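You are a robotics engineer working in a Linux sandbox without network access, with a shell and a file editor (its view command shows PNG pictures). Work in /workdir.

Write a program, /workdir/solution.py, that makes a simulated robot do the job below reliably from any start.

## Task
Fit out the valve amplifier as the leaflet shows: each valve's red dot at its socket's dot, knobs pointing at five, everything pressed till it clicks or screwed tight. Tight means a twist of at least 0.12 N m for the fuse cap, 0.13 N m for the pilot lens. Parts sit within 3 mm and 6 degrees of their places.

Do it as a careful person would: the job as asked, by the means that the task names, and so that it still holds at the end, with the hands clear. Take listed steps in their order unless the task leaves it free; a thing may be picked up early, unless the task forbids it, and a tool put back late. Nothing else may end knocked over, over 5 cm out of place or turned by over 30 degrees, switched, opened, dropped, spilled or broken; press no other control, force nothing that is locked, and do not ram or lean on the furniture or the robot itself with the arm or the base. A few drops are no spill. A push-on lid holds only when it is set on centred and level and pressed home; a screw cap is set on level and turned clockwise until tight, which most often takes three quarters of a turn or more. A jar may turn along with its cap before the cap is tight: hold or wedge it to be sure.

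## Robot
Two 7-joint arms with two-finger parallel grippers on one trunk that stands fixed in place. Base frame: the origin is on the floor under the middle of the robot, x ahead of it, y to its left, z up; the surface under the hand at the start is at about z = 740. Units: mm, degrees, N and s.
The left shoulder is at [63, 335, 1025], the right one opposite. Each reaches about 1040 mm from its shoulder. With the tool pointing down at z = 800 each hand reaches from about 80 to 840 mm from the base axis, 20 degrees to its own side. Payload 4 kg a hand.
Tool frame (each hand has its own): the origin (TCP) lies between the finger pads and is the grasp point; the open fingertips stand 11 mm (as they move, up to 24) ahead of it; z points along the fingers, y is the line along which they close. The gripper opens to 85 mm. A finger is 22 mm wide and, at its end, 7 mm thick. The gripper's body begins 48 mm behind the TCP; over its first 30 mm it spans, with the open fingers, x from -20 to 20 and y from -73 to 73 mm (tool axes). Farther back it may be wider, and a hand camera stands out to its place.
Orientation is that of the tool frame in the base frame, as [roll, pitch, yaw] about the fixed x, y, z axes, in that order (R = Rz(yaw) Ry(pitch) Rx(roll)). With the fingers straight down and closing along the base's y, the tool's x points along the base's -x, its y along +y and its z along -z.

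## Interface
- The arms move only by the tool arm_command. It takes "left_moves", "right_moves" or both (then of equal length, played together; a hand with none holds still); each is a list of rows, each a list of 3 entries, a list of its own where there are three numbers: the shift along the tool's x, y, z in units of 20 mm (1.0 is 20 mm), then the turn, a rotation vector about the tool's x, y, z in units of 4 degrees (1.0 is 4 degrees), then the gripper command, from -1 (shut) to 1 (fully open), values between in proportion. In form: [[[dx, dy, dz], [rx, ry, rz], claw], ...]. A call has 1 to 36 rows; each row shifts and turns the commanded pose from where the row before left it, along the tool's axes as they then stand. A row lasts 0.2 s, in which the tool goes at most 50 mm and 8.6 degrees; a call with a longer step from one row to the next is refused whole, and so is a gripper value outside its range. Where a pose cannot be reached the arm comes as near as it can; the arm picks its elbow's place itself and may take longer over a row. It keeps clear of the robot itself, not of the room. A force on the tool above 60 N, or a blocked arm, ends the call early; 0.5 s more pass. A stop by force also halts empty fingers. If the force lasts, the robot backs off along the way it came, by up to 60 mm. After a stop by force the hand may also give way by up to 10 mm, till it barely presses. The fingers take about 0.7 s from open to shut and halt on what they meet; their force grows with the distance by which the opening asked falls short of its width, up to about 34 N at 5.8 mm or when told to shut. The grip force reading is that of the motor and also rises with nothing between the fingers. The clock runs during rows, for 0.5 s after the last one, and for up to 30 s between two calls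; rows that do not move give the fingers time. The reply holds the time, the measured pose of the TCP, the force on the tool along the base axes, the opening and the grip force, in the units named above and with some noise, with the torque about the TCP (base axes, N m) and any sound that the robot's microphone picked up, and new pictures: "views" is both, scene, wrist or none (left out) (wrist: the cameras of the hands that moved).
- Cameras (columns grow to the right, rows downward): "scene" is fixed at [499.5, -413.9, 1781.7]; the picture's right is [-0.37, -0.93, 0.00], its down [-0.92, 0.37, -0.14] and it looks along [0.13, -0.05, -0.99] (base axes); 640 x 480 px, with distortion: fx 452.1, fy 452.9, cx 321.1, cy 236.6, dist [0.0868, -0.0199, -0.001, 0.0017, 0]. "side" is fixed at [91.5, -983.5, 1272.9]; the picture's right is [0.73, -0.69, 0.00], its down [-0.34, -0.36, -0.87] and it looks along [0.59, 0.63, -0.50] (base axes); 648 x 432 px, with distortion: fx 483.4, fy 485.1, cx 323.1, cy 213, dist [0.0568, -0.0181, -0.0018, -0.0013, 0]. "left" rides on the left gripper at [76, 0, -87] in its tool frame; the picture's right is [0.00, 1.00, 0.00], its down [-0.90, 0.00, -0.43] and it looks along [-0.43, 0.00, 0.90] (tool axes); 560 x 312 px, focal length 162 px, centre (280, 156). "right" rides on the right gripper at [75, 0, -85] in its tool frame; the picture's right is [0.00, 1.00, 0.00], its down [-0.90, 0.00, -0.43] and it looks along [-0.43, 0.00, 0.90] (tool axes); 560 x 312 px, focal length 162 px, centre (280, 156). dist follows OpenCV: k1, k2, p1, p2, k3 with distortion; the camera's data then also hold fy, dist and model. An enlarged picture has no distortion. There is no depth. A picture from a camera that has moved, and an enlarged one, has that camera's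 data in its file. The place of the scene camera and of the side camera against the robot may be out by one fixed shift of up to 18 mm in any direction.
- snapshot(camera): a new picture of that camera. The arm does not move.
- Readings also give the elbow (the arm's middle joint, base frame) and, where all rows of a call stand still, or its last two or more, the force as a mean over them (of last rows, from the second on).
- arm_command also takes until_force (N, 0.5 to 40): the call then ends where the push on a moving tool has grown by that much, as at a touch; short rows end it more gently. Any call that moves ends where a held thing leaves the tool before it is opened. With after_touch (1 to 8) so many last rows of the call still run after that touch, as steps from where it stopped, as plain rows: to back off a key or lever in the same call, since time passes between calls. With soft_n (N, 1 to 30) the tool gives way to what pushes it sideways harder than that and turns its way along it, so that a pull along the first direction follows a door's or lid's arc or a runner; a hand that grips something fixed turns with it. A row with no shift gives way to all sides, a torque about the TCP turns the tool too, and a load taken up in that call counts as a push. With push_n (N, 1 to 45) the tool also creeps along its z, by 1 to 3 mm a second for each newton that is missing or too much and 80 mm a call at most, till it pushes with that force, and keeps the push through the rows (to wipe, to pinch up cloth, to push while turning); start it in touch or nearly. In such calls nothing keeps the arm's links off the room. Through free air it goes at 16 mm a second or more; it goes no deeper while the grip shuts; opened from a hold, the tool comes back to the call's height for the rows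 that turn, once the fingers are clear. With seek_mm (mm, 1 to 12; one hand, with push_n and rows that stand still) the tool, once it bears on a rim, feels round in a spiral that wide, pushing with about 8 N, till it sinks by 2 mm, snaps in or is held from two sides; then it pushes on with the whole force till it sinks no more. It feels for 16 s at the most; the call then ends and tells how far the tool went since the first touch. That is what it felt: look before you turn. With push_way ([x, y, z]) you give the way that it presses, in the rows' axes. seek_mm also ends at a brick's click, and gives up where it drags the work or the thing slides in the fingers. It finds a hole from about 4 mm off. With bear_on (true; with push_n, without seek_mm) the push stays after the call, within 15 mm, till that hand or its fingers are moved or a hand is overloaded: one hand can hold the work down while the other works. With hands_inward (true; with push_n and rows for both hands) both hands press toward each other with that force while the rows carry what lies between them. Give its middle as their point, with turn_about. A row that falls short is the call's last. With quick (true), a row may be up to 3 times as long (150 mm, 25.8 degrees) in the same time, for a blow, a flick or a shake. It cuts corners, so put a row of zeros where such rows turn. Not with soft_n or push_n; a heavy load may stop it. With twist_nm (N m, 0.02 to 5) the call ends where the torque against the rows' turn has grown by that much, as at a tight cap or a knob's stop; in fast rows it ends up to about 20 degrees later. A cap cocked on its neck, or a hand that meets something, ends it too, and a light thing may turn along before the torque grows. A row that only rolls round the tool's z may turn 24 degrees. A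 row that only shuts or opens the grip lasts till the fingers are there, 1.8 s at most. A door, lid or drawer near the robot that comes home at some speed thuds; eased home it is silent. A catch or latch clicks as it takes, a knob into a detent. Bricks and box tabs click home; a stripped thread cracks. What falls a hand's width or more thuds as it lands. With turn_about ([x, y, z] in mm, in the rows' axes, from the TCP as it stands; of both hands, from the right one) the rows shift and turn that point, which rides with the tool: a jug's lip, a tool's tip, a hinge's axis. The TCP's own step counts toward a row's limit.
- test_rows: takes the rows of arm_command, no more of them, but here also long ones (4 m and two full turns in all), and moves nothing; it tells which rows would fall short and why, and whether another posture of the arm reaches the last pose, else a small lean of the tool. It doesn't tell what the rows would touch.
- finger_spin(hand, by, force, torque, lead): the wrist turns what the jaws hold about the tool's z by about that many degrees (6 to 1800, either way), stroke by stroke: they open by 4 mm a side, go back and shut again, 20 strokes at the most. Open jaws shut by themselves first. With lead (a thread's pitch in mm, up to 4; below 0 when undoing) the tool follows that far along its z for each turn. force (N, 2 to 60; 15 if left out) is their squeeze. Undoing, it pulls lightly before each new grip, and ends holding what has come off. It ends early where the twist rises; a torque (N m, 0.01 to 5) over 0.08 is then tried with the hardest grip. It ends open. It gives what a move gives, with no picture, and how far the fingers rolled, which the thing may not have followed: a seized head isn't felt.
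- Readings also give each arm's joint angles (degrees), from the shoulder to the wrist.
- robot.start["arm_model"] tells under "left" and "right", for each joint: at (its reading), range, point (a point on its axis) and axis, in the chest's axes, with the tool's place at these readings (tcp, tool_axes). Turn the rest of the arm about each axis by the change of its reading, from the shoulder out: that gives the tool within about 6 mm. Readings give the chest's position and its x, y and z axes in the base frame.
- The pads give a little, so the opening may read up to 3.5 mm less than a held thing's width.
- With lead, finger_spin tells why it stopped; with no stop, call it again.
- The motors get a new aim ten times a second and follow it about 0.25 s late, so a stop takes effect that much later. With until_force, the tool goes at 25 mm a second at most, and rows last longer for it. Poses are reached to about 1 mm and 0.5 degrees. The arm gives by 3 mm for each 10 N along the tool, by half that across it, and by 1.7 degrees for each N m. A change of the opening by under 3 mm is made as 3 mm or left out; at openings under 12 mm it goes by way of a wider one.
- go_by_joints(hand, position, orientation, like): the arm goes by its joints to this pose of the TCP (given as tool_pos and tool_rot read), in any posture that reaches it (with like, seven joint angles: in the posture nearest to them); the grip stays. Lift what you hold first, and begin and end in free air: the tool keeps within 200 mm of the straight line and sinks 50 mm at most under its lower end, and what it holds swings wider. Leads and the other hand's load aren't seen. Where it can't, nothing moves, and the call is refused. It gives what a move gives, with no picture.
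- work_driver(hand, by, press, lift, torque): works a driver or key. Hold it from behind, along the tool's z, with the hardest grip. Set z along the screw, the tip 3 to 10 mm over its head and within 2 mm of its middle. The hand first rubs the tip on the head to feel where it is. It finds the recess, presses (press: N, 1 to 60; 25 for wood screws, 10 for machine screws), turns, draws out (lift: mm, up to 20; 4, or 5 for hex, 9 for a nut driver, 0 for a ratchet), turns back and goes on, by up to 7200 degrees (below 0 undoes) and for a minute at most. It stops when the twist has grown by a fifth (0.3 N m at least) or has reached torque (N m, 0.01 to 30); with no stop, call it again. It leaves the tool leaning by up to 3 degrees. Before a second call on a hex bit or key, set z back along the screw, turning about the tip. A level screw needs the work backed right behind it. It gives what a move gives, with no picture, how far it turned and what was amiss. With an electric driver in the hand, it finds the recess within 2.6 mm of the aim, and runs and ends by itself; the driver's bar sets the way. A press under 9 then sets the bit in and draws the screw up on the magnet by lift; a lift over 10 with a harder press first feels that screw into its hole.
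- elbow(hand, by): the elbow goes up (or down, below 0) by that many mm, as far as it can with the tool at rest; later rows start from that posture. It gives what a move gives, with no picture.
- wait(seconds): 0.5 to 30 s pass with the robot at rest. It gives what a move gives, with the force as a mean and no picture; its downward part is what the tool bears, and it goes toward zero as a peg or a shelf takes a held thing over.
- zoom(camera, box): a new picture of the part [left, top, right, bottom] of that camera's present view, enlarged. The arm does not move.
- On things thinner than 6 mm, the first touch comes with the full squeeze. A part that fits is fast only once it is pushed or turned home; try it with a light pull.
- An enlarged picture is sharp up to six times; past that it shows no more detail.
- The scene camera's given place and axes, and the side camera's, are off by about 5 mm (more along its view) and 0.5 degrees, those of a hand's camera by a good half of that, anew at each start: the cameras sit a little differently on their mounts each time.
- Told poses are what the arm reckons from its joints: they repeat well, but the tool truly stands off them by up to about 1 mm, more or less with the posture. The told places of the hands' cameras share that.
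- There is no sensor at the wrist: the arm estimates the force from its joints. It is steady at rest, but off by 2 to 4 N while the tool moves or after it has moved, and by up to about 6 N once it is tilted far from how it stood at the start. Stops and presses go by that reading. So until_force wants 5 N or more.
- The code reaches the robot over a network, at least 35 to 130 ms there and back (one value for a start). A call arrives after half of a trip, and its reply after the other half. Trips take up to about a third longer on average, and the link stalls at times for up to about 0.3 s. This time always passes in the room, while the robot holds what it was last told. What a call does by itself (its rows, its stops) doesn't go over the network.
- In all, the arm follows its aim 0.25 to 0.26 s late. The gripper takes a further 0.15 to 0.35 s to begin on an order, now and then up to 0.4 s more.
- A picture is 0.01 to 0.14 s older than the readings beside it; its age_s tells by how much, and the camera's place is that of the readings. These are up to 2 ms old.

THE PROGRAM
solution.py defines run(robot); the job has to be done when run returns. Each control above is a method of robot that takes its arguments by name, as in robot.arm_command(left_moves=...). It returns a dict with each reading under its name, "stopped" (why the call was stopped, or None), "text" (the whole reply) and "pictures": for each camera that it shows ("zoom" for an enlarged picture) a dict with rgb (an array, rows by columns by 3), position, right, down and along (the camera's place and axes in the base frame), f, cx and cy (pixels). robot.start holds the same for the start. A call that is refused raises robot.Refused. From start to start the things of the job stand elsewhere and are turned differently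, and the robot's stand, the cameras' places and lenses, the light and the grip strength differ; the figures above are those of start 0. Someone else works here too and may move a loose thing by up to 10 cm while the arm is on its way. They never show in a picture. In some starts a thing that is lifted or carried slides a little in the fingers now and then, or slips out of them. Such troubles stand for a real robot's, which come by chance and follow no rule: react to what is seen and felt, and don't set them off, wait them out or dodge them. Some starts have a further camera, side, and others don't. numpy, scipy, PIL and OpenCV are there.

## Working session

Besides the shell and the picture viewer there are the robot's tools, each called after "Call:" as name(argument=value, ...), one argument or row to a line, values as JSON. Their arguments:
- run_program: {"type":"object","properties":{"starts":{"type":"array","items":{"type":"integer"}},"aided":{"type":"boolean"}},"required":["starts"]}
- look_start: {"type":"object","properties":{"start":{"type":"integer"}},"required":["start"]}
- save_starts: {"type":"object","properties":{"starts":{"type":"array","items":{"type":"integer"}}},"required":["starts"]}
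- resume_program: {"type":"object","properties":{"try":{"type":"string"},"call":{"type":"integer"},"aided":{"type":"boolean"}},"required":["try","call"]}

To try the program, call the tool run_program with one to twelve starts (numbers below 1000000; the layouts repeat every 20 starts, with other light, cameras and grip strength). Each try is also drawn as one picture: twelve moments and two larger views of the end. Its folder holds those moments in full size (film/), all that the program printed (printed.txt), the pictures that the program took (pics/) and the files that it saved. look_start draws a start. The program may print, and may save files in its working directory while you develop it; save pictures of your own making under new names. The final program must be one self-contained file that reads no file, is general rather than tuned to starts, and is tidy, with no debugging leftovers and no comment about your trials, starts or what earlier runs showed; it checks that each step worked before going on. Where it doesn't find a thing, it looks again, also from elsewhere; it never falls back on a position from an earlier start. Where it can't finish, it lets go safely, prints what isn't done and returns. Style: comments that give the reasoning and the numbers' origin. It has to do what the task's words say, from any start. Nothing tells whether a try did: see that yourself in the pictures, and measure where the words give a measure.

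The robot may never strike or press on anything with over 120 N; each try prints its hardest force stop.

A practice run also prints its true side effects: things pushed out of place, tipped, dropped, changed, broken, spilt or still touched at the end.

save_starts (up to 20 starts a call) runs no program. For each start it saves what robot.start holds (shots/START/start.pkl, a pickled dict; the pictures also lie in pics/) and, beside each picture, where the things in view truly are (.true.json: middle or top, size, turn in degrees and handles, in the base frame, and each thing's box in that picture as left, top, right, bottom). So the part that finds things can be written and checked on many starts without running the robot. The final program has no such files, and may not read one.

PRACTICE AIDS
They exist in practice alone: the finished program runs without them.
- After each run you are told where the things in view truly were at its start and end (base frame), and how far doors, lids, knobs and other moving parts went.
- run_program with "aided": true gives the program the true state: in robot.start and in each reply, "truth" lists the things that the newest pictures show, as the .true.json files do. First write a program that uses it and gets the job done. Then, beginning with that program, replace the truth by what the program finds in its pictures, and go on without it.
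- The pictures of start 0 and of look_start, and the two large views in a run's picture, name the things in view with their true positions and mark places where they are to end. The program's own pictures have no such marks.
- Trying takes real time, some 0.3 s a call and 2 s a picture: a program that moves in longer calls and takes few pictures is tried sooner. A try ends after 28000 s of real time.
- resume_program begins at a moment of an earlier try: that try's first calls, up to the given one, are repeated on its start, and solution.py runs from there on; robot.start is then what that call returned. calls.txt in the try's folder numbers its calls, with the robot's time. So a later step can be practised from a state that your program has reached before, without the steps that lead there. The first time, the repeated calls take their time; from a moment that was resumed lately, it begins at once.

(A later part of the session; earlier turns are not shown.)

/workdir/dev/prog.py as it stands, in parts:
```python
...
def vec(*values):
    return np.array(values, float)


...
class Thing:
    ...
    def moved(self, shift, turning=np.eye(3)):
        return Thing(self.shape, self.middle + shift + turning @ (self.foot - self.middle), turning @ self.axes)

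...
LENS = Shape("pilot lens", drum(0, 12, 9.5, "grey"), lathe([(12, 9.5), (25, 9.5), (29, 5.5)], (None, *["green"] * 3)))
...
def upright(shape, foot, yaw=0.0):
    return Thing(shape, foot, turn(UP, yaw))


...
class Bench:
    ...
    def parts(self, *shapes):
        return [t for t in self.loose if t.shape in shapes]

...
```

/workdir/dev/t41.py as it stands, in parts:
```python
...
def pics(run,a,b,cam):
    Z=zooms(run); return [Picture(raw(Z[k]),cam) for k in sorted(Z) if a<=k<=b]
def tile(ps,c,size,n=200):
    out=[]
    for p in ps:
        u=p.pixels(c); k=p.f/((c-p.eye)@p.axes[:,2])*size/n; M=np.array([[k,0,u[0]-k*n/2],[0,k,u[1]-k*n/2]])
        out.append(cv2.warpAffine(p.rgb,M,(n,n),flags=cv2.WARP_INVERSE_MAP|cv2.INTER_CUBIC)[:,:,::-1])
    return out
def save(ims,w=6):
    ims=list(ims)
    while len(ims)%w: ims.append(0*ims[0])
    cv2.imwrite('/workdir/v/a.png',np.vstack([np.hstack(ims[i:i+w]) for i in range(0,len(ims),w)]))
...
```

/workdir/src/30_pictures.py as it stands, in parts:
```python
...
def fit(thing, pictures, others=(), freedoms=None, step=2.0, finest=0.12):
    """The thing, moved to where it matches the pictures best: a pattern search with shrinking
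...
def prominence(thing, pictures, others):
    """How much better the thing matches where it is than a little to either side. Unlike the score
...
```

View /workdir/runs/057_start242/film.png

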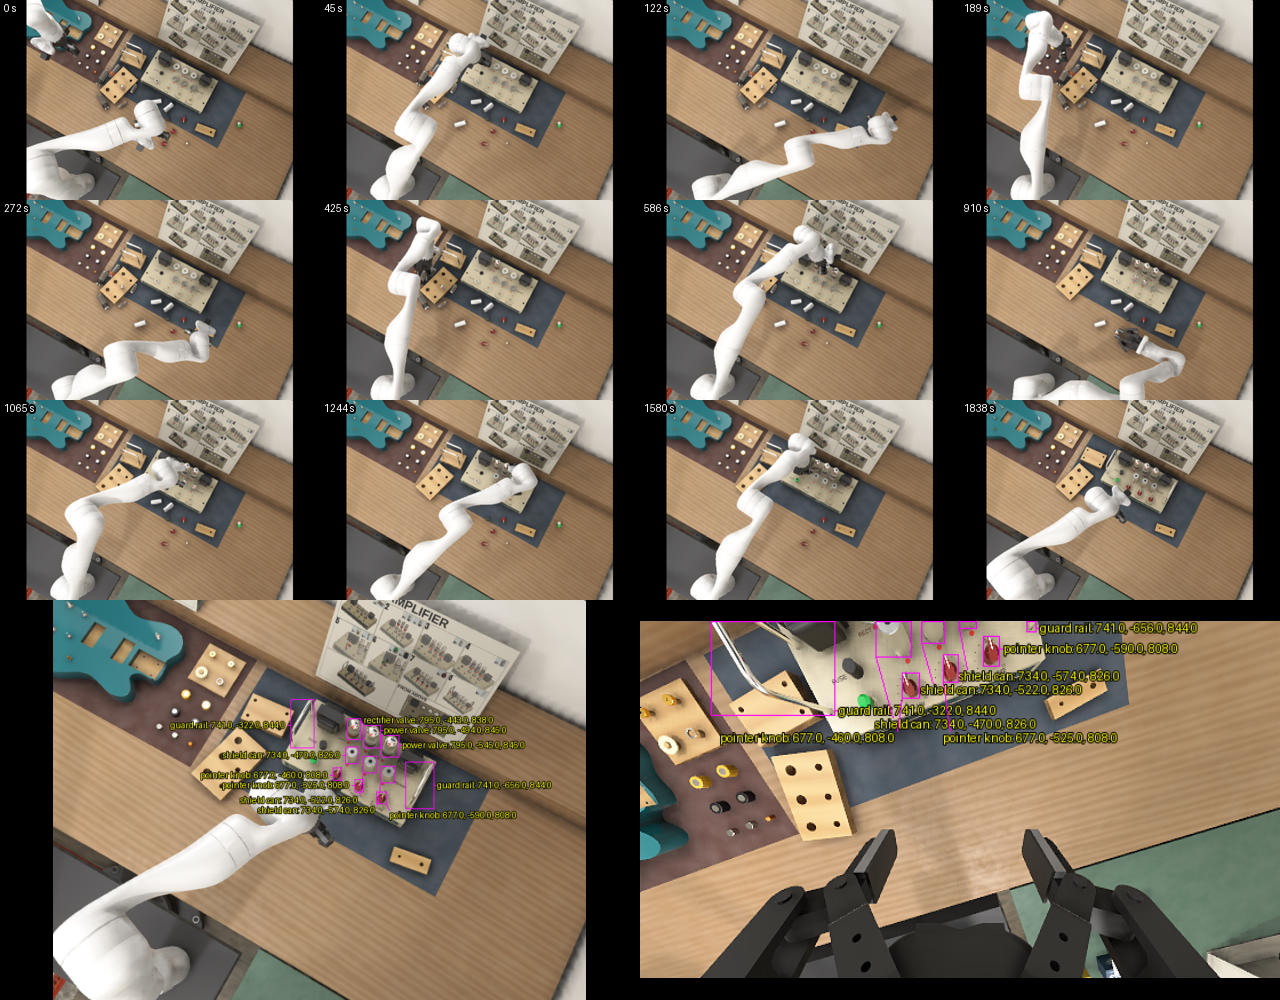

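```bash
cd /workdir; cat sl.sh; ./sl.sh 057_start243 520 600 | cut -c1-260; grep finger runs/057_start24[01]/log.txt | cut -c1-330
```

```text
sl () 
{ 
    awk -v a=$2 -v b=$3 '$2>=a && $2<=b' runs/$1/log.txt | grep -v '> exam\|> grasp\|> inspect\|> put_down' | sed "s/stopped in row [0-9]* (right hand): the force on the tool changed by as much as was asked[^']*/TOUCH/; s/stopped in row 10 (right hand): it sank[^']*/SANK/; s/the right tool went since the first touch:/went/; s/ valve//g; s/ s0.00//g; s/arm_co //; s/array//g; s/'//g; s/  */ /g; s/\[ /[/g; s/ \]/]/g; s/^ *[0-9]* //" | cut -c1-${W:-190}
}
sl "$@"
525 < inspect fuse [727.5 -390.4 797.5] yaw-0.1
525 < install True
525 > fit_part pilot lens [678.1 -390.2 810.5] yaw-0.1
525 > restage pilot lens [396.9 -678.3 749.] L-75 s1.35 ([-19.4 0. 26.5], A[0. 62. 0.], 19.00, 39.00)
531 < examine pilot lens [393.8 -678.8 749.] L-77 s1.39
531 ! grasp the pilot lens is no longer where it was
531 ! restage the pilot lens is no longer where it was
531 > recover the pilot lens is no longer where it was
531 > look_again (pilot lens [396.9 -678.3 749.] L-75 s1.35)
536 < examine pilot lens [394.7 -683.6 754.] yaw0.0 s1.40
536 STOCK missing {}
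536 > install pilot lens [394.7 -683.6 754.] yaw0.0 s1.40 ([0. 0. 35.5], A[-75. 0. 0.], 19, 39.00) pilot lens [678.1 -390.2 810.5] yaw-0.1
542 < examine pilot lens [394.6 -683.6 754.] yaw0.0 s1.40
546 {until_force: 8} [395. -683.9 774.5] F [1.2 0. 0.5] w 39.1 []
549 {until_force: 8} [678.4 -390.3 857.9] F [0.9 -0.1 0.] w 20.3 []
550 {until_force: 6.0} [679. -390.8 852.3] F [0.2 0.7 1.1] w 20.3 [TOUCH]
553 finger {hand: right, by: 720, force: 15, torque: 0.2, lead: 1} [678.8 -390.8 836.3] F [0.7 0.3 0.2] w 15.9 [fingers rolled: 720.0, strokes: 5]
554 finger {hand: right, by: 720, force: 15, torque: 0.2, lead: 1} [678.3 -389.5 836.6] F [0.6 0.3 0.4] w 15.9 [fingers rolled: 720.0, strokes: 5]
555 finger {hand: right, by: 720, force: 15, torque: 0.2, lead: 1} [678.4 -390.7 842.8] F [0.6 0.3 0.6] w 0.0 [fingers rolled: 370.0, strokes: 3, stopped: the grip shut on nothing]
556 finger {hand: right, by: 720, force: 15, torque: 0.2, lead: 1} [678.4 -390.7 842.8] F [0.7 0.4 0.2] w 0.0 [fingers rolled: 0.0, strokes: 0, stopped: the jaws are shut, and hold nothing]
556 ! install the pilot lens did not come tight
556 > recover the pilot lens did not come tight
559 > look_again (pilot lens [678.1 -390.5 822.3] yaw64.5)
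570 < examine pilot lens [612.4 -478.8 750.2] L122 s1.28
570 STOCK missing {}
570 > restage pilot lens [612.4 -478.8 750.2] L122 s1.28 ([-19.4 0. 30.], A[0. 62. 0.], 19.00, 26.00)
575 {until_force: 8} [602.5 -464.1 767.3] F [-0.3 0.1 1.] w 25.5 []
578 elbow {hand: right, by: 300} [450.8 -565. 825.4] F [-0.5 1. -0.8] w 19.1 [right hand out of reach, approached as far as the arm can: row 1]
581 {until_force: 5} [415.1 -588.3 770.2] F [-0.2 1. 0.] w 19.1 [TOUCH]
593 < examine pilot lens [420.3 -569.7 754.] yaw75.0 s1.08
593 > install pilot lens [420.3 -569.7 754.] yaw75.0 s1.08 ([0. 0. 35.5], A[-105. 0. 0.], 19, 39.00) pilot lens [678.1 -390.2 810.5] yaw-0.1
598 {until_force: 8} [420.3 -569.5 774.7] F [-0.4 -0.4 0.9] w 39.1 []
runs/057_start240/log.txt: 745 566       finger {'hand': 'right', 'by': 720, 'force': 15, 'torque': 0.2, 'lead': 1} [ 677.6 -389.6  835.6] F [-0.4  0.4  0.3] w 28.3 ['fingers rolled: 720.0', 'strokes: 5']
runs/057_start240/log.txt: 762 567       finger {'hand': 'right', 'by': 720, 'force': 15, 'torque': 0.2, 'lead': 1} [ 677.4 -389.7  835.7] F [-0.8  1.7 -0.1] w 28.3 ['fingers rolled: 152.0', 'strokes: 3', 'stopped: the twist at the wrist rose to the torque asked for']
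runs/057_start240/log.txt: 809 584       finger {'hand': 'right', 'by': 720, 'force': 15, 'torque': 0.2, 'lead': 1} [ 727.6 -389.5  834.8] F [-0.9  0.8 -0.2] w 29.7 ['fingers rolled: 720.0', 'strokes: 5']
runs/057_start240/log.txt: 824 585       finger {'hand': 'right', 'by': 720, 'force': 15, 'torque': 0.2, 'lead': 1} [ 727.3 -388.7  834.8] F [-1.6  1.7 -0.7] w 30.8 ['fingers rolled: 144.0', 'strokes: 3', 'stopped: the twist at the wrist rose to the torque asked for']
runs/057_start241/log.txt: 690 594       finger {'hand': 'right', 'by': 720, 'force': 15, 'torque': 0.2, 'lead': 1} [ 677.7 -390.8  835.5] F [-2.  -0.1 -1.6] w 28.8 ['fingers rolled: 682.0', 'strokes: 6', 'stopped: the twist at the wrist rose to the torque asked for']
runs/057_start241/log.txt: 738 611       finger {'hand': 'right', 'by': 720, 'force': 15, 'torque': 0.2, 'lead': 1} [ 727.6 -390.   835.8] F [-3.4  0.3 -1.3] w 29.5 ['fingers rolled: 720.0', 'strokes: 6']
runs/057_start241/log.txt: 749 612       finger {'hand': 'right', 'by': 720, 'force': 15, 'torque': 0.2, 'lead': 1} [ 728.1 -390.   835.4] F [-2.  -0.2 -1.3] w 29.5 ['fingers rolled: 143.0', 'strokes: 3', 'stopped: the twist at the wrist rose to the torque asked for']
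```

```bash
cd /workdir; cat dev/t41.py; grep -n "zoom" runs/057_start243/calls.txt | awk -F'[ :]+' '$2>=520 && $2<=545' | cut -c1-120; ls runs/057_start243/pics | tail -5; grep 'pilot lens' runs/057_start243/log.txt | head -5 | cut -c1-200; cat src/40_bench.py
```

```text
from t31 import *
def pics(run,a,b,cam):
    Z=zooms(run); return [Picture(raw(Z[k]),cam) for k in sorted(Z) if a<=k<=b]
def tile(ps,c,size,n=200):
    out=[]
    for p in ps:
        u=p.pixels(c); k=p.f/((c-p.eye)@p.axes[:,2])*size/n; M=np.array([[k,0,u[0]-k*n/2],[0,k,u[1]-k*n/2]])
        out.append(cv2.warpAffine(p.rgb,M,(n,n),flags=cv2.WARP_INVERSE_MAP|cv2.INTER_CUBIC)[:,:,::-1])
    return out
def save(ims,w=6):
    ims=list(ims)
    while len(ims)%w: ims.append(0*ims[0])
    cv2.imwrite('/workdir/v/a.png',np.vstack([np.hstack(ims[i:i+w]) for i in range(0,len(ims),w)]))
def cam_of(run): return ck(run+'/ck_*.pkl')
if __name__=='__main__':
    J=ck('041_start197/ck_160.pkl'); P=pics('041_start197',171,177,J.arm.camera); B=J.bench
    for s in BIG_VALVES:
        t=upright(s,vec(420,-570.5,B.level)); print(s.name,[round(fit(t,[p]).score,2) for p in P])
    ims=tile(P,vec(420,-570.5,790),130)
    ims+=tile(pics('041_start197',1315,1350,J.arm.camera)[-4:],vec(697,-476,797),70)
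    J=cam_of('041_start192'); ims+=tile(pics('041_start192',543,563,J.arm.camera)[-4:],vec(445,-545,750),40)+tile(pics('041_start192',580,598,J.arm.camera)[-2:],vec(446,-544,750),40)
    J=cam_of('041_start196'); ims+=tile(pics('041_start196',982,1003,J.arm.camera)[-4:],vec(446,-567,750),40)+tile(pics('041_start196',890,910,J.arm.camera)[-4:-2],vec(446,-569,750),40)
    save(ims)
525:525 1127.3 s zoom
529:529 1136.8 s zoom
531:531 1141.6 s zoom
533:533 1144.5 s zoom
536:536 1149.0 s zoom
540:540 1156.1 s zoom
542:542 1160.1 s zoom
764_zoom.png
768_zoom.json
768_zoom.png
785_zoom.json
785_zoom.png
 103  53 > examine pilot lens [ 396.8 -677.9  749. ] L-77 s1.41
 107  56 < examine pilot lens [ 396.9 -678.3  749. ] L-75 s1.35
 613 525 > fit_part pilot lens [ 678.1 -390.2  810.5] yaw-0.1 s0.00
 616 525 > restage pilot lens [ 396.9 -678.3  749. ] L-75 s1.35 ([-19.4   0.   26.5], A[ 0. 62.  0.], 19.00, 39.00)
 616 525 > grasp pilot lens [ 396.9 -678.3  749. ] L-75 s1.35 ([-19.4   0.   26.5], A[ 0. 62.  0.], 19.00, 39.00)
# ---------------------------------------------------------------- what stands where

HOLDERS = {RACK: 1, STAND: 1, FUSE_BLOCK: 1}
KIT = {RECTIFIER: 1, POWER: 2, PREAMP: 3, CAN: 3, LENS: 1, KNOB: 3, CAP: 1, BULB: 1, FUSE: 1, RAIL: 2}
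BIG_VALVES = [RECTIFIER, POWER]
# Holes in the holders: x, y and the height at which a part's foot rests in them.
HOLES = {RACK: [(BIG_VALVES, x, y, 8) for x in (-60, 0, 60) for y in (-28, 28)]
         + [([PREAMP], x, y, 14) for x in (-60, 0, 60) for y in (-28, 28)],
         FUSE_BLOCK: [([FUSE], x, 0, 4) for x in (-30, 30)], STAND: []}
MAP_CORNER, MAP_SIZE = vec(150, -1100), np.array([850, 1300])  # the right arm's part of the bench
MAP_CELLS = grid(*[np.arange(0, n, 2) for n in MAP_SIZE]) + MAP_CORNER + 0.5
LEAST_SCORE = 0.55  # true matches score 0.7 to 1.6


def upright(shape, foot, yaw=0.0):
    return Thing(shape, foot, turn(UP, yaw))


def resting(shape, under, axes):
    """In this attitude, with its middle over the point `under` and its lowest point level with that."""
    low = (shape.hull - UP * shape.length / 2) @ axes[2]
    return Thing(shape, under - UP * low.min() - axes[:, 2] * shape.length / 2, axes)


def lying(shape, under, azimuth):
    """On its side, with its top toward the azimuth."""
    return resting(shape, under, turn(UP, azimuth) @ turn([0, 1, 0], 90 + shape.droop))


def rests_of(shape):
    """The ways in which a part can come to rest, each with the yaws that make a difference. A knob's
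    are the faces of its convex hull. The fuse and the cap have the same outline either way up."""
    sides = [(90 + shape.droop, 0)] if shape.turned else [(79, 180), *itertools.product([90], (62, -62, 117, -117)), (126, 78), (126, -78)]
    ways = [(90, 90)] if shape is RAIL else [(0, 0), *[(180, 0)] * (shape not in (FUSE, CAP)), *sides]
    return [[turn(UP, yaw) @ turn([0, 1, 0], tilt) @ turn(UP, spin) for yaw in ([0] if shape.turned and tilt % 180 == 0 else range(0, 360, 12))]
            for tilt, spin in ways]


def covers(thing, points, border=0.0):
    """Which of the points lie over or under the thing."""
    outline = cv2.convexHull(thing.at(thing.shape.hull)[:, :2].astype(np.float32))[:, 0]
    outward = unit((np.roll(outline, -1, 0) - outline) @ [[0, -1], [1, 0]])
    covered = np.linalg.norm(points[:, :2] - thing.middle[:2], axis=1) < thing.shape.size + border
    covered[covered] = (points[covered, :2] @ outward.T - np.sum(outward * outline, 1)).max(1) < border
    return covered


def overlap(one, other):
    """Whether two findings claim the same space. A part may stand in a holder or lie on it."""
    small, large = sorted((one, other), key=lambda t: t.shape.size)
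    if {one.shape, other.shape} == {STAND, RAIL}:
        return False
    if large.shape in HOLDERS and small.shape not in HOLDERS:
        return small.foot[2] < large.foot[2] + 2 + small.shape.radius * (not small.standing) and covers(large, small.middle[None])[0]
    core = small.at(UP * np.linspace(0.25, 0.75, 3)[:, None] * small.shape.length)
    return covers(large, core, 0.6 * small.shape.radius * small.shape.turned).any()


def template(thing, count=40):
    """A few points of the thing as seen from above, and a ring of points just outside it."""
    skin, _ = thing.shape.seen_from(thing.local(thing.middle + 350 * UP))
    total = np.cumsum(skin[:, 4])
    skin = skin[np.searchsorted(total, spread(count, 1) * total[-1])]
    hull, ways = thing.at(thing.shape.hull), level(np.arange(16) * 22.5)
    middle = thing.at(skin[:, :3]).mean(0)
    outside = middle + ways * (((hull - middle) @ ways.T).max(0) + 3)[:, None]
    return thing.at(skin[:, :3]), skin[:, 3], outside


def guesses(thing, yaws, spots, pictures, others, count):
    """Copies of the thing, which is given at the origin, on those spots and with those yaws at
    which its colours fit best."""
    inside, colours, outside = template(thing)
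    core = np.argsort(np.linalg.norm(inside[:, :2], axis=1))[:12]
    main = np.bincount(colours[core].astype(int)).argmax()
    eyes = np.array([p.eye for p in pictures])
    slant = np.linalg.norm(spots[:, None, :2] - eyes[:, :2], axis=-1) / (eyes[:, 2] - spots[:, 2:])
    slant[~np.array([p.holds(spots + thing.middle, 12) for p in pictures]).T] = np.inf
    rows = [np.zeros((0, 5))]
    for i, picture in enumerate(pictures):
        mine = spots[(slant.argmin(1) == i) & np.isfinite(slant[:, i])]
        probe = np.r_[[[0, 0, 0]], level(np.arange(6) * 60.0) * min(thing.shape.radius / 2, 8)] + UP * inside[core, 2].mean()
        for part in np.array_split(mine, len(mine) // 20000 + 1) if len(mine) else []:
            part = part[picture.likeness(part[:, None] + probe, np.full(7, main)).mean(1) > -0.3]
            part = part[picture.shows(part + probe[0], others)]
            for yaw in yaws if len(part) else []:
                turning = turn(UP, yaw).T
                score = (picture.likeness(part[:, None] + inside @ turning, colours).mean(1)
                         - 0.4 * picture.likeness(part[:, None] + outside @ turning, np.full(len(outside), main)).mean(1))
                rows.append(np.c_[part, 0 * score + yaw, score][score > 0.35])
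    rows, found = np.concatenate(rows), []
    while len(rows) and len(found) < count:
        best = rows[rows[:, 4].argmax()]
        turning = turn(UP, best[3])
        found.append(Thing(thing.shape, best[:3] + turning @ thing.foot, turning @ thing.axes))
        apart = np.linalg.norm(rows[:, :2] - best[:2], axis=1) > max(0.8 * thing.shape.radius, 0.3 * thing.shape.length, 6)
        rows = rows[apart | (np.abs(wrap(rows[:, 3] - best[3])) > 50) & (not thing.standing or thing.shape in HOLDERS)]
    return found


def steepest_views(cells, pictures, limit):
    """Each picture with the cells that it looks down on more steeply than the others do, and than the limit (a sine)."""
    slant = np.array([np.where(p.holds(cells), np.linalg.norm(unit(p.eye - cells)[:, :2], axis=1), 1) for p in pictures])
    best = np.where(slant.min(0) < limit, slant.argmin(0), -1)
    return [(p, np.flatnonzero(best == i)) for i, p in enumerate(pictures) if np.sum(best == i) > 100]


class Bench:
    """The chassis, the things that are known to be round it, and whatever else is in the way."""

    def __init__(self, chassis):
        self.chassis, self.level = chassis, chassis.foot[2] - PLATE
        self.ledge = Thing(LEDGE, chassis.foot, chassis.axes)
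        self.loose, self.fitted, self.mistaken = [], [], []
        self.clutter = np.zeros(MAP_SIZE // 2, bool)
        self.common = self.marks = None  # the bench's colours and the edges on it, as first seen

    def things(self, *but):
        return [t for t in [self.chassis, self.ledge, *self.loose, *self.fitted] if t not in but]

    def parts(self, *shapes):
        return [t for t in self.loose if t.shape in shapes]

    def missing(self, shape):
        return {**HOLDERS, **KIT}[shape] - sum(t.shape is shape for t in self.loose + self.fitted)

    def replace(self, old, new=None):
        self.loose = [t for t in self.loose if t is not old] + ([new] if new else [])

    def free_spots(self, step, leftmost):
        spots = self.chassis.at(np.insert(grid(np.arange(-470, 125, step), np.arange(-540, leftmost, step)), 2, -PLATE, 1))
        for thing in [self.chassis, *self.loose]:
            spots = spots[~covers(thing, spots)]
        return spots

    def refit(self, thing, pictures, step=2.0):
        """Fits the thing to the two pictures that look down on it most steeply."""
        pictures = [p for p in pictures if p.shows(np.array([thing.foot, thing.middle, thing.top])).all()]
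        pictures.sort(key=lambda p: angle_between(p.eye - thing.middle, UP))
        return fit(thing, pictures[:2], self.things(thing, self.ledge), step=step, finest=0.25)

    def recognise(self, part, pictures):
        """The best reading of a part in close pictures. From afar the two big valves look alike, and
        what lies may have been taken end for end, or may be propped up on something."""
        shapes, others = BIG_VALVES if part.shape in BIG_VALVES else [part.shape], self.things(part, self.ledge)
        shapes = [s for s in shapes if s is part.shape or KIT[s] > sum(t.shape is s for t in self.fitted)]
        if part.standing:
            readings = [fit(Thing(s, part.foot, part.axes), pictures, others) for s in shapes]
            # Only a view from the side shows a valve's height and its base.
            return max(readings, key=lambda t: Sight(t, pictures[-1], others).score(t) + 0.1 * (t.shape is part.shape))
        way, under = azimuth_of(part.axes[:, 2]), self.ground(part.middle[None])[0]
        trials = [lying(shape, under + level(way) * slide, way + flip + skew) for shape in shapes
                  for flip in (0, 180) for slide, skew in ((0, 0), (-8, 0), (8, 0), (0, -15), (0, 15))]
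        flat = fit(max((fit(t, pictures[:1], others, finest=0.5) for t in trials), key=lambda t: t.score), pictures, others, step=1)
        propped = fit(flat, pictures, others, np.r_[freedoms_of(flat, True), [[0, 0, 0, *flat.axes[:, 1]]]])
        return propped if propped.score > flat.score + 0.15 and propped.middle[2] > flat.middle[2] + 2 else flat

    def ground(self, points):
        """The points, at the height of what a part would lie on there."""
        points = np.insert(points[:, :2], 2, self.level, 1)
        for thing in [*self.parts(*HOLDERS), self.chassis]:
            points[covers(thing, points, -2), 2] = thing.at(thing.shape.solids[0].corners)[:, 2].max()
        return points

    def merit(self, reading, views, others):
        """Score and prominence, but less where little of the part is in sight, or where it would be sunk in something."""
        core = reading.middle + 0.6 * (reading.at(reading.shape.hull[::9]) - reading.middle) + 2 * UP
        sunk = core[:, 2].min() < self.level or any(t.contains(core) for t in [self.chassis, *self.fitted])
        hidden = np.mean([1 - Sight(reading, view, others).share for view in views])
        return reading.score + prominence(reading, views, others) - hidden - 2 * sunk

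    def make_out(self, part, views):
        """The best reading of a part that may rest any way up, on anything, and only roughly there.
        The first view is from above and is seldom blocked, so it weighs most in the sifting."""
        shape, others, found = part.shape, self.things(part, self.ledge), []
        merit = functools.partial(self.merit, views=views, others=others)
        spots = self.ground(part.middle[:2] + grid(*[np.linspace(-1, 1, 17) * (14 + 0.4 * shape.size)] * 2))
        spots = spots[views[0].shows(spots + UP * min(shape.radius, 10), [self.chassis, *self.fitted])]
        for attitudes in rests_of(shape) if len(spots) else []:
            trials = []
            for axes in attitudes:
                sights = [Sight(resting(shape, np.median(spots, 0), axes), view, []) for view in views]
                feet, scores = spots + resting(shape, 0 * UP, axes).foot, np.zeros(len(spots))
                for sight in [s for s in sights[:1] + sights if s.share]:
                    scores += sight.scores(feet, axes[None], min(2, shape.radius / 3))
                trials.append((np.max(scores), Thing(shape, feet[np.argmax(scores)], axes)))
            for _, trial in sorted(trials, key=lambda t: -t[0])[:2 + 4 * shape.turned]:
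                found.append(fit(trial, views, others, freedoms_of(trial, True), min(4, shape.radius / 2), 1))
        if found:
            best = max(found, key=merit)
            flat = fit(resting(shape, self.ground(best.middle[None])[0], best.axes), views, others, step=1)
            free = fit(best, views, others, np.r_[np.eye(6)[:3], np.c_[np.zeros((3, 3)), best.axes.T][:3 - shape.turned]], finest=0.25)
            found = [(merit(flat), flat), (merit(free) - 0.25, free)]
        if part.standing or shape.turned and not part.inverted:
            plain = self.recognise(part, views)  # it may be in a holder's hole, too
            found.append((merit(plain) + 0.1, plain))
        value, best = max(found, key=lambda f: f[0], default=(0, None))
        return best if value > 0.7 else None

    def candidates(self, shape, pictures, widely):
        # From 390 mm left of the chassis on lie the guitar's own knobs, which look like parts from afar.
        spots = self.free_spots(5 if shape in HOLDERS else 2.5, 540 if widely else 480 if shape in BIG_VALVES else 390)
        holes = [holder.at(vec(*place)) + vec(*off, 0) for holder in self.parts(*HOLDERS)
                 for shapes, *place in HOLES[holder.shape] if shape in shapes for off in grid(*[(-4, -2, 0, 2, 4)] * 2)]
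        trials = [(upright(shape, 0 * UP), [0], np.array(holes), 1)] if holes else []
        if shape in HOLDERS:
            trials.append((upright(shape, 0 * UP), range(0, 180, 10), spots, 2))
        elif shape is not FUSE:
            trials.append((upright(shape, 0 * UP), [0] if shape.turned else range(0, 360, 20), spots, 1))
        if shape.turned and (widely or shape not in (CAP, BULB, FUSE)):
            trials.append((lying(shape, 0 * UP, 0), range(0, 360, 15), spots, 2))
        return [guess for thing, yaws, where, times in trials
                for guess in guesses(thing, yaws, where, pictures, self.things(self.ledge), times * (self.missing(shape) + 5))]

    def search(self, pictures, widely=False):
        """Adds the best matches for the missing things. Large and plain ones go first, since a small
        part also matches a patch of a large one; the two big valves compete with each other."""
        for shapes in ([RACK], [STAND], [FUSE_BLOCK], [LENS], [KNOB], [CAN], BIG_VALVES, [PREAMP], [CAP], [BULB], [FUSE]):
            found = [self.refit(t, pictures, 4.0 if shape in HOLDERS else 2.0) for shape in shapes if self.missing(shape) > 0
                     for t in self.candidates(shape, pictures, widely)
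                     if not any(overlap(t, o) for o in self.loose + [m for m in self.mistaken if m.shape is shape])]
            for thing in sorted(found, key=lambda t: -t.score):
                if thing.score < LEAST_SCORE or self.missing(thing.shape) < 1 or any(overlap(thing, t) for t in self.loose):
                    continue
                if thing.shape.dot and thing.standing and not with_dot(thing, pictures):
                    continue
                # The ledge is of nearly the same wood as the holders.
                if thing.shape in HOLDERS and covers(self.ledge, thing.at(thing.shape.hull), -18).any():
                    continue
                if thing.shape is STAND and self.missing(RAIL) > widely and not any(r.score > 0 for r in self.rails_in(thing, pictures)):
                    continue
                self.loose.append(thing)
            for stand in self.parts(STAND) if shapes == [STAND] else []:
                self.loose += self.rails_in(stand, pictures)[:self.missing(RAIL)]

    def rails_in(self, stand, pictures):
        """The rails in the stand that are not known yet, the best match first and those out of sight last."""
        rails = [self.refit(upright(RAIL, stand.at(vec(x, 0, 4)), stand.yaw + 90), pictures, 4.0) for x in (-24, 24)]
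        rails = [r for r in rails if not -1 < r.score < LEAST_SCORE and not any(overlap(r, t) for t in self.parts(RAIL))]
        return sorted(rails, key=lambda r: -r.score)

    def gone(self, pictures, *but):
        """The known things that these pictures show plainly not to be where they were."""
        found = []
        for thing in self.parts(*HOLDERS, *KIT):
            sights = [Sight(thing, p, self.things(thing, self.ledge)) for p in pictures
                      if thing not in but and p.holds(thing.middle) and angle_between(p.eye - thing.middle, UP) < 45]
            plain = [s.picture for s in sights if s.share > 0.7]
            if plain:
                now = self.refit(thing, plain, 1.0)
                if -1 < now.score < LEAST_SCORE - 0.2 or np.linalg.norm(now.middle - thing.middle) > 4:
                    found.append(thing)
        return found

    def edges_in(self, pictures, border):
        """The cells of the bench, the plate and the holders that show an edge, but for those within
        `border` cells of a known thing or a holder's hole."""
        cells, (edges, bare) = self.ground(MAP_CELLS) + 3 * UP, np.zeros((2, len(MAP_CELLS)), bool)
        for picture, mine in steepest_views(cells, pictures, 0.75):
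            picture.prepare()
            jumps = np.linalg.norm(cv2.morphologyEx(picture.tone, cv2.MORPH_GRADIENT, np.ones((3, 3))) * [1, 2, 2], axis=-1)
            jumps = jumps[tuple(np.int32(picture.pixels(cells[mine]) + 0.5).T[::-1])]
            edges[mine] = jumps > 0.12 + 2 * np.median(jumps)  # the median is the picture's grain
            bare[mine] = picture.shows(cells[mine], self.things())
        for holder in self.parts(RACK, FUSE_BLOCK):
            for shapes, *place in HOLES[holder.shape]:
                bare &= np.linalg.norm(MAP_CELLS - holder.at(vec(*place))[:2], axis=1) > 0.75 * shapes[0].radius
        return edges.reshape(MAP_SIZE // 2) & ndimage.minimum_filter(bare.reshape(MAP_SIZE // 2), 2 * border + 1)

    def novelties(self, shape, pictures, near):
        """Guesses at a part that has fallen: the patches of new edges, those first that are of its
        size and near the point."""
        edges = self.edges_in(pictures, 2) & ~self.marks
        labels, count = ndimage.label(ndimage.binary_dilation(edges, iterations=2 + 4 * (shape is RAIL)))
        areas = ndimage.sum(edges, labels, np.arange(count) + 1)
        middles = 2 * np.reshape(ndimage.center_of_mass(edges, labels, np.arange(count) + 1), (-1, 2)) + MAP_CORNER
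        costs = np.abs(np.log(areas / shape.size ** 1.5)) + np.linalg.norm(middles - near[:2], axis=1) / 150
        return [upright(shape, self.ground(middles[i:i + 1])[0]) for i in np.argsort(costs) if areas[i] > 8]

    def map_clutter(self, pictures):
        """The bench and the mats are the common colours; any other patch is something standing there."""
        cells, views = np.insert(MAP_CELLS, 2, self.level + 12, 1), []
        for picture, mine in steepest_views(cells, pictures, 0.55):
            mine = mine[:len(mine) // 100 * 100]
            colour = picture.tones(cells[mine].reshape(-1, 100, 3)).reshape(-1, 3)[:, 1:]
            views.append((picture, mine, tuple(np.clip(colour * 50 + 50, 0, 99).astype(int).T)))
        if self.common is None:
            counts = np.zeros((100, 100))
            for picture, mine, (a, b) in views:
                np.add.at(counts, (a[::7], b[::7]), picture.shows(cells[mine[::7]], self.things()))
            self.common = ndimage.binary_dilation(counts > 0.002 * counts.sum(), iterations=2)
            self.marks = ndimage.binary_dilation(self.edges_in(pictures, 0), iterations=2)
        odd = self.clutter.ravel().copy()
        for picture, mine, bins in views:
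            odd[mine] = ~self.common[bins]
            mine = mine[odd[mine]]
            odd[mine] = picture.shows(cells[mine], self.things())
        for thing in self.loose:
            odd[odd] = ~covers(thing, cells[odd], 4)
        self.clutter = ndimage.binary_opening(odd.reshape(self.clutter.shape), np.ones((3, 3)))
```

```bash
cd /workdir/dev; cat > t65.py <<'E'
from t41 import *
J=ck('057_start243/ck_525.pkl'); P=pics('057_start243',50,58,J.arm.camera)[-1:]+pics('057_start243',527,545,J.arm.camera)
print(len(P)); save(tile(P,vec(395,-680,750),70,220),6)
E
python3 t65.py; grep -n "^5[23][0-9] \|^54[0-6] " ../runs/057_start243/elbow.txt | cut -c1-100; grep -c . ../runs/057_start243/log.txt; awk '$2>=525 && $2<=546' ../runs/057_start243/log.txt | cut -c1-150
```

```text
7
409:520 arm_command 728.2 -390.0 829.6 -0.2 0.2 -0.1 424.1 -409.3 1220.1 -11.3 62.6 -19.0 44.8 17.6 
410:521 arm_command 728.1 -390.0 829.7 -0.2 0.1 -0.1 423.9 -408.9 1221.1 -11.3 62.6 -19.0 44.8 17.5 
411:522 arm_command 728.0 -390.0 829.7 -0.2 0.1 -0.1 423.9 -408.9 1221.1 -11.3 62.6 -19.0 44.8 17.5 
412:523 arm_command 727.6 -390.2 840.2 0.3 -0.1 0.3 423.1 -409.0 1222.1 -11.5 62.3 -19.3 43.5 17.2 7
413:524 arm_command 676.6 -390.8 899.3 0.2 14.7 -0.1 319.9 -422.1 1341.9 -18.2 41.3 -21.0 79.0 17.3 
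414:526 arm_command 676.7 -390.8 899.5 0.2 14.7 -0.1 319.9 -422.1 1341.9 -18.2 41.3 -21.0 79.0 17.3 
415:527 arm_command 400.1 -690.6 809.8 -75.4 -28.1 -0.3 259.0 -629.2 1244.0 -55.6 58.7 -5.6 62.4 -6.
416:528 arm_command 400.5 -690.4 790.4 -75.3 -28.1 -0.2 263.1 -633.9 1233.8 -55.5 60.3 -5.4 62.9 -6.
417:530 arm_command 346.2 -678.8 836.3 0.0 14.9 -0.2 84.9 -570.9 1369.0 -82.5 35.6 -33.2 111.3 12.9 
418:532 arm_command 345.2 -679.7 996.8 0.1 15.3 0.2 48.9 -484.9 1415.9 -91.5 22.3 -43.6 97.2 3.8 56.
419:534 arm_command 343.1 -684.6 883.9 0.1 14.8 0.1 68.1 -546.0 1386.0 -86.0 31.4 -36.9 107.3 9.9 38
420:535 arm_command 343.1 -684.5 855.6 0.1 14.8 0.1 76.0 -562.2 1375.1 -84.5 34.1 -34.8 109.3 11.6 3
421:537 arm_command 343.1 -684.6 855.8 0.1 14.8 0.1 76.0 -562.2 1375.1 -84.5 34.1 -34.8 109.3 11.6 3
422:538 arm_command 395.5 -683.3 813.1 -75.0 -0.2 0.1 238.9 -531.0 1348.1 -47.2 39.8 -0.6 96.1 0.3 4
423:539 arm_command 394.1 -683.6 799.8 -75.0 -0.2 0.1 244.0 -537.0 1342.0 -47.3 41.1 -0.5 96.7 0.2 4
424:541 arm_command 343.2 -684.1 856.0 0.1 15.2 0.0 72.1 -564.2 1373.9 -85.4 34.4 -36.1 109.5 12.6 3
425:543 arm_command 343.1 -684.2 856.0 0.0 15.2 0.0 72.1 -564.2 1373.9 -85.5 34.3 -36.1 109.5 12.6 3
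426:544 arm_command 395.3 -683.7 813.5 -75.0 -0.1 -0.2 242.0 -528.9 1348.2 -46.4 39.8 0.3 96.0 -0.1 
427:545 arm_command 394.4 -683.5 799.1 -75.0 -0.1 -0.2 247.0 -533.9 1341.9 -46.5 41.1 0.3 96.7 -0.2 
428:546 arm_command 395.0 -683.9 774.5 -75.0 -0.1 -0.2 256.9 -543.9 1329.1 -46.4 43.7 0.5 97.4 -0.3 
356
 613 525 < inspect fuse [ 727.5 -390.4  797.5] yaw-0.1 s0.00
 613 525 < install True
 613 525 > fit_part pilot lens [ 678.1 -390.2  810.5] yaw-0.1 s0.00
 616 525 > restage pilot lens [ 396.9 -678.3  749. ] L-75 s1.35 ([-19.4   0.   26.5], A[ 0. 62.  0.], 19.00, 39.00)
 616 525 > grasp pilot lens [ 396.9 -678.3  749. ] L-75 s1.35 ([-19.4   0.   26.5], A[ 0. 62.  0.], 19.00, 39.00)
 619 529 > examine pilot lens [ 396.9 -678.3  749. ] L-75 s1.35
 621 531 < examine pilot lens [ 393.8 -678.8  749. ] L-77 s1.39
 621 531 ! grasp the pilot lens is no longer where it was
 621 531 ! restage the pilot lens is no longer where it was
 621 531 > recover the pilot lens is no longer where it was
 621 531 > look_again (pilot lens [ 396.9 -678.3  749. ] L-75 s1.35)
 623 533 > examine pilot lens [ 394.8 -684.2  754. ] yaw0.0 s1.65
 625 536 < examine pilot lens [ 394.7 -683.6  754. ] yaw0.0 s1.40
 625 536 STOCK missing {}
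 625 536 > install pilot lens [ 394.7 -683.6  754. ] yaw0.0 s1.40 ([ 0.   0.  35.5], A[-75.   0.   0.], 19, 39.00) pilot lens [ 678.1 -390.2  810.5] y
 625 536 > grasp pilot lens [ 394.7 -683.6  754. ] yaw0.0 s1.40 ([ 0.   0.  35.5], A[-75.   0.   0.], 19, 39.00)
 628 540 > examine pilot lens [ 394.7 -683.6  754. ] yaw0.0 s1.40
 629 542 < examine pilot lens [ 394.6 -683.6  754. ] yaw0.0 s1.40
 631 546       arm_co {'until_force': 8} [ 395.  -683.9  774.5] F [1.2 0.  0.5] w 39.1 []
```

View /workdir/v/a.png

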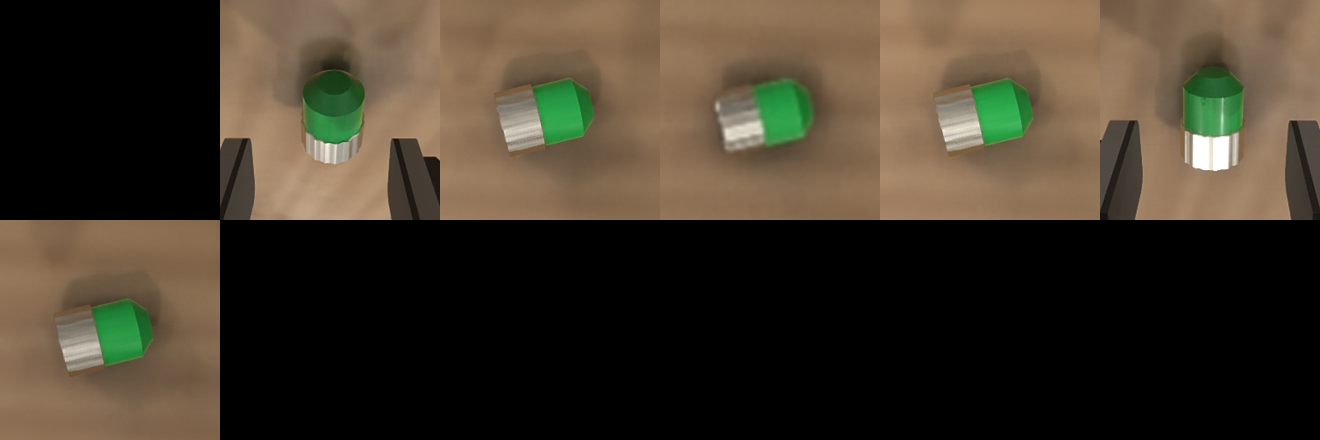

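```bash
cd /workdir; cat src/30_pictures.py; cd dev; cat > t66.py <<'E'
from t41 import *
J=ck('057_start243/ck_525.pkl'); B=J.bench; P=pics('057_start243',527,545,J.arm.camera)
L=B.parts(LENS)[0]; S=upright(LENS,vec(394.7,-683.6,B.level)); L=L.moved(vec(-3,-.5,0))
for p in P:
    a,b=fit(L,[p]),fit(S,[p]); print('lying %.2f %.2f  standing %.2f %.2f'%(a.score,prominence(a,[p],[]),b.score,prominence(b,[p],[])))
E
python3 t66.py
```

```text
# ---------------------------------------------------------------- pictures


class Camera:
    """What is learnt about the hand camera at the start: how it truly sits on its mount (a shift,
    and a turn in hundredths of a radian, along its own axes) and what it shows for neutral grey."""

    def __init__(self):
        self.error = np.zeros(6)
        self.neutral = vec(150, 150, 150)


class Picture:
    def __init__(self, data, camera, hand=None):
        self.rgb, self.f = data["rgb"], data["f"]
        self.centre = vec(data["cx"], data["cy"]) - 0.5  # array indices count from a pixel's middle
        self.told_eye = np.array(data["position"], float)
        self.told_axes = Rotation.from_matrix(np.c_[data["right"], data["down"], data["along"]]).as_matrix()
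        self.camera, self.hand, self.layers = camera, hand, None
        self.correct(camera.error)
        self.grain = np.clip((self.eye[2] - 760) / max(-self.axes[2, 2], 0.5) / self.f, 0.1, 2)  # mm to a pixel

    def correct(self, error):
        self.eye = self.told_eye + self.told_axes @ error[:3]
        self.axes = self.told_axes @ Rotation.from_rotvec(error[3:] / 100).as_matrix()

    def pixels(self, points):
        q = (points - self.eye) @ self.axes
        return (self.f * q[..., :2] / np.maximum(q[..., 2:], 1) + self.centre).astype(np.float32)

    def on_level(self, pixels, z):
        ways = np.c_[(pixels - self.centre) / self.f, np.ones(len(pixels))] @ self.axes.T
        return self.eye + ways * (z - self.eye[2]) / ways[:, 2:]

    def holds(self, points, border=2):
        pixels = self.pixels(points)
        return np.all((pixels > border) & (pixels < vec(*self.rgb.shape[1::-1]) - 1 - border), -1)

    def shows(self, points, others=()):
        shown = self.holds(points)
        for thing in [*others, self.hand] if self.hand else others:
            shown[shown] = ~thing.hides(points[shown], self.eye)
        return shown

    def prepare(self):
        """Lightness and two colour ratios as logarithms, which shade and exposure hardly change;
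        from them, how well each pixel fits each of COLOURS, from -1 to 1."""
        if self.layers is not None:
            return
        rgb = cv2.GaussianBlur(self.rgb.astype(np.float32), (0, 0), 0.7)
        s = np.log((rgb + 3) / self.camera.neutral).astype(np.float32)
        unclipped = 1 - ramp(rgb.min(2), 205, 235)
        light, a, b = s.mean(2), (s[..., 0] - s[..., 1]) * unclipped, (s[..., 2] - s[..., 1]) * unclipped
        grey, pale = 1 - ramp(np.hypot(a, b), 0.06, 0.125), 1 - ramp(np.hypot(a, b), 0.16, 0.32)
        self.tone = np.dstack([light, a, b])
        red = ramp(a + 1.5 * np.minimum(b, 0), 0.22, 0.42)  # a valve's dot speaks neither for it nor against
        self.layers = 2 * np.concatenate([
            grey + red / 2,
            grey * ramp(light, -1.35, -1.05) * (1 - ramp(light, -0.1, 0.3)) + red / 2,
            grey * ramp(light, -0.6, -0.25) + red / 2,
            pale * ramp(light, -0.8, -0.5),
            (1 - ramp(np.hypot(a - 0.03, b + 0.03), 0.09, 0.15)) * (1 - ramp(light, -0.75, -0.45)),
            pale * ramp(light, -0.35, -0.05),
            red,
            ramp(-a, 0.2, 0.5),
            ramp(a, 0.3, 0.4) * (1 - ramp(a + 1.5 * b, 0.3, 0.5)) * ramp(b, -0.6, -0.45),
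            ramp(-a - b, 0.055, 0.1) * (1 - ramp(a, 0.28, 0.36)) * ramp(a, 0.07, 0.12),
            ramp(-b, 0.04, 0.14),
            ramp(light - cv2.GaussianBlur(light, (0, 0), 2.5 / self.grain), 0.02, 0.15)]).astype(np.float32) - 1

    def likeness(self, points, colours):
        self.prepare()
        pixels = self.pixels(points).reshape(-1, points.shape[-2], 2)
        pixels[..., 1] = np.clip(pixels[..., 1], 0, len(self.rgb) - 1) + colours * len(self.rgb)
        return cv2.remap(self.layers, pixels, None, cv2.INTER_LINEAR).reshape(points.shape[:-1])

    def tones(self, points):
        self.prepare()
        pixels = self.pixels(points).reshape(-1, points.shape[-2], 2)
        return cv2.remap(self.tone, pixels, None, cv2.INTER_LINEAR, borderMode=cv2.BORDER_REPLICATE).reshape(points.shape)


class Sight:
    """What one picture should show of a thing, and how well it does."""

    def __init__(self, thing, picture, others):
        self.picture = picture
        skin, edges = thing.shape.seen_from(thing.local(picture.eye))
        self.skin = skin[picture.shows(thing.at(skin[:, :3]), others)]
        self.edges = edges[picture.shows(thing.at(edges[:, :3]), others)]
        self.share = self.skin[:, 4].sum() / (skin[:, 4].sum() + 1e-9) if len(self.edges) else 0.0
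        self.pixel = np.linalg.norm(thing.middle - picture.eye) / picture.f

    def scores(self, feet, axes, blur):
        """For each trial pose: the colours' fit (-1 to 1) plus the contrast across the edges (0 to 1)."""
        def placed(local):
            return feet[:, None] + local @ axes.transpose(0, 2, 1)

        colours = self.picture.likeness(placed(self.skin[:, :3]), self.skin[:, 3])
        reach = self.edges[:, 3:6] * max(self.pixel, blur)
        jump = self.picture.tones(placed(self.edges[:, :3] + reach)) - self.picture.tones(placed(self.edges[:, :3] - reach))
        contrast = np.tanh(np.linalg.norm(jump * np.float32([1.5, 4, 4]), axis=-1))
        return np.average(colours, 1, self.skin[:, 4]) + np.average(contrast, 1, self.edges[:, 6])

    def score(self, thing):
        return self.scores(thing.foot[None], thing.axes[None], 0)[0] if self.share else -1.0


def freedoms_of(thing, height=False):
    """The ways in which a thing at rest can be off: rows of a shift and a turn."""
    rows = [0, 1] + [2] * height
    if not thing.standing or not thing.shape.turned:
        rows.append(5)
    return np.eye(6)[rows]


def fit(thing, pictures, others=(), freedoms=None, step=2.0, finest=0.12):
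    """The thing, moved to where it matches the pictures best: a pattern search with shrinking
    steps. A turn counts by how far it moves the thing's ends."""
    freedoms = freedoms_of(thing) if freedoms is None else freedoms
    pattern = grid(*[(0, -1, 1)] * len(freedoms)) @ freedoms
    sights = None
    for _ in range(40):
        if sights is None:
            sights = [s for s in (Sight(thing, p, others) for p in pictures) if s.share > 0.15]
        if not sights:
            thing = thing.moved(0)
            thing.score = -1.0
            break
        turnings = Rotation.from_rotvec(pattern[:, 3:] * step / thing.shape.size).as_matrix()
        feet = thing.middle + pattern[:, :3] * step + turnings @ (thing.foot - thing.middle)
        axes = turnings @ thing.axes
        scores = np.average([s.scores(feet, axes, 0.6 * step) for s in sights], 0, [s.share for s in sights])
        best = int(np.argmax(scores))
        thing = Thing(thing.shape, feet[best], axes[best])
        thing.score = scores[best]
        if best == 0:
            if step <= finest * 1.1:
                break
            step /= 2
            sights = None if 0.4 < step <= 0.8 else sights
    return thing


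def prominence(thing, pictures, others):
    """How much better the thing matches where it is than a little to either side. Unlike the score
    itself, that stays low on a patch that merely has its colour."""
    sights = [s for s in (Sight(thing, p, others) for p in pictures) if s.share > 0.15]
    feet = thing.foot + np.r_[[0 * UP], 6 * level(np.arange(0, 360, 45))]
    scores = np.mean([s.scores(feet, thing.axes[None], 0) for s in sights], 0) if sights else np.zeros(2)
    return scores[0] - scores[1:].mean()


def with_dot(part, pictures, others=()):
    """The standing valve, turned so that its x axis points to its red dots: one on the dome at two
    thirds of the glass' radius, one on its side. None if neither shows."""
    shape, around = part.shape, level(np.arange(360.0))
    glass = np.linalg.norm(shape.solids[-1].corners[0, :2])
    dots = [(0.66 * glass, shape.length - 0.13 * glass, 0.42, 0.91), (*shape.dot, 1.0, 0.0)]
    found = np.zeros(3)
    for picture in pictures:
        for radius, height, outward, upward in dots:
            middles = part.at(around * radius + UP * height)
            slant = np.sum((around * outward + UP * upward) @ part.axes.T * unit(picture.eye - middles), 1)
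            strips = middles[:, None] + np.linspace(-3, 3, 7)[:, None] * ((UP * outward - around * upward) @ part.axes.T)[:, None]
            red = (picture.likeness(strips, np.full(7, COLOURS.index("red"))).mean(1) + 1) / 2 * picture.shows(middles, others)
            peak = np.argmax(red * (slant > 0.3))
            if slant[peak] > 0.3 and red[peak] > 0.5 and red[peak] - red[[peak - 70, peak - 290]].max() > 0.35:
                near = around @ around[peak] > np.cos(5.5 / radius)  # a dot is 7 mm wide
                found += unit(red[near] @ around[near]) * (slant[peak] * radius) ** 2
    if not found.any():
        return None
    return part.moved(0, turn(part.axes[:, 2], azimuth_of(found)))


def centred(valve, picture):
    """The standing valve, shifted and leant across the line of sight till its two long sides lie
    on edges that mirror each other. A dot's bearing is only as good as that: 0.2 mm make a degree."""
    shape, eye, step = valve.shape, valve.local(picture.eye), 0.125
    toward, dome = unit(eye * [1, 1, 0]), shape.solids[-1].corners[0]
    across, heights = np.cross(UP, toward), np.arange(15, dome[2])
    radii = np.where(heights < 31, shape.dot[0], dome[0])[:, None]
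    near = radii / np.linalg.norm(eye[:2])
    edges = []
    for side in (-1, 1):
        outline = radii * (toward * near + side * across * np.sqrt(1 - near ** 2)) + np.outer(heights, UP)
        tones = ndimage.uniform_filter1d(picture.tones(valve.at(outline[:, None] + np.outer(np.arange(-48, 49) * step, across))), 5, 0)
        edge = np.tanh(np.linalg.norm(ndimage.gaussian_filter1d(tones, 1.5, 1, order=1) * [70, 140, 140], axis=-1))
        edges.append(edge - ndimage.uniform_filter1d(edge, 20, 1))
    shifts, outward = np.arange(-30, 31)[:, None], np.arange(-14, 9)
    mirrored = np.sum(edges[0][:, 48 + shifts - outward] * edges[1][:, 48 + shifts + outward], -1)
    trials = grid(np.arange(-16, 17), np.arange(-24, 25))
    lines = np.clip(np.rint(trials[:, :1] + trials[:, 1:] * heights / shape.length).astype(int) + 30, 0, 60)
    shift, lean = trials[mirrored[np.arange(len(heights)), lines].sum(1).argmax()] * step
    return Thing(shape, valve.at(across * shift), valve.axes @ turn(toward, -np.degrees(lean / shape.length)))


def top_likeness(part, picture):
    """How much the end of a can or the cap that faces the camera speaks for the top being the closed
    one. The can's lid mirrors the bench round a small dark hole, and its open end is dark all over;
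    the cap's hollow is three times as dark as its rim."""
    top = part.local(picture.eye)[2] > part.shape.length / 2
    ring = level(np.arange(0, 360.0, 15))
    middle, rim = (np.median(picture.tones(part.at(UP * part.shape.length * top + ring * radius))[:, 0]) for radius in (2, 8.5 + (part.shape is CAN)))
    return (2 * rim - middle if part.shape is CAN else middle - rim + 0.45) * (1 if top else -1)
lying 1.53 1.01  standing 0.46 0.43
lying 1.39 1.39  standing 1.38 1.11
lying 1.42 1.21  standing 1.65 0.99
lying 1.43 1.41  standing 1.40 1.10
lying 1.57 1.27  standing 1.13 0.83
lying 1.42 1.40  standing 1.40 1.09
```

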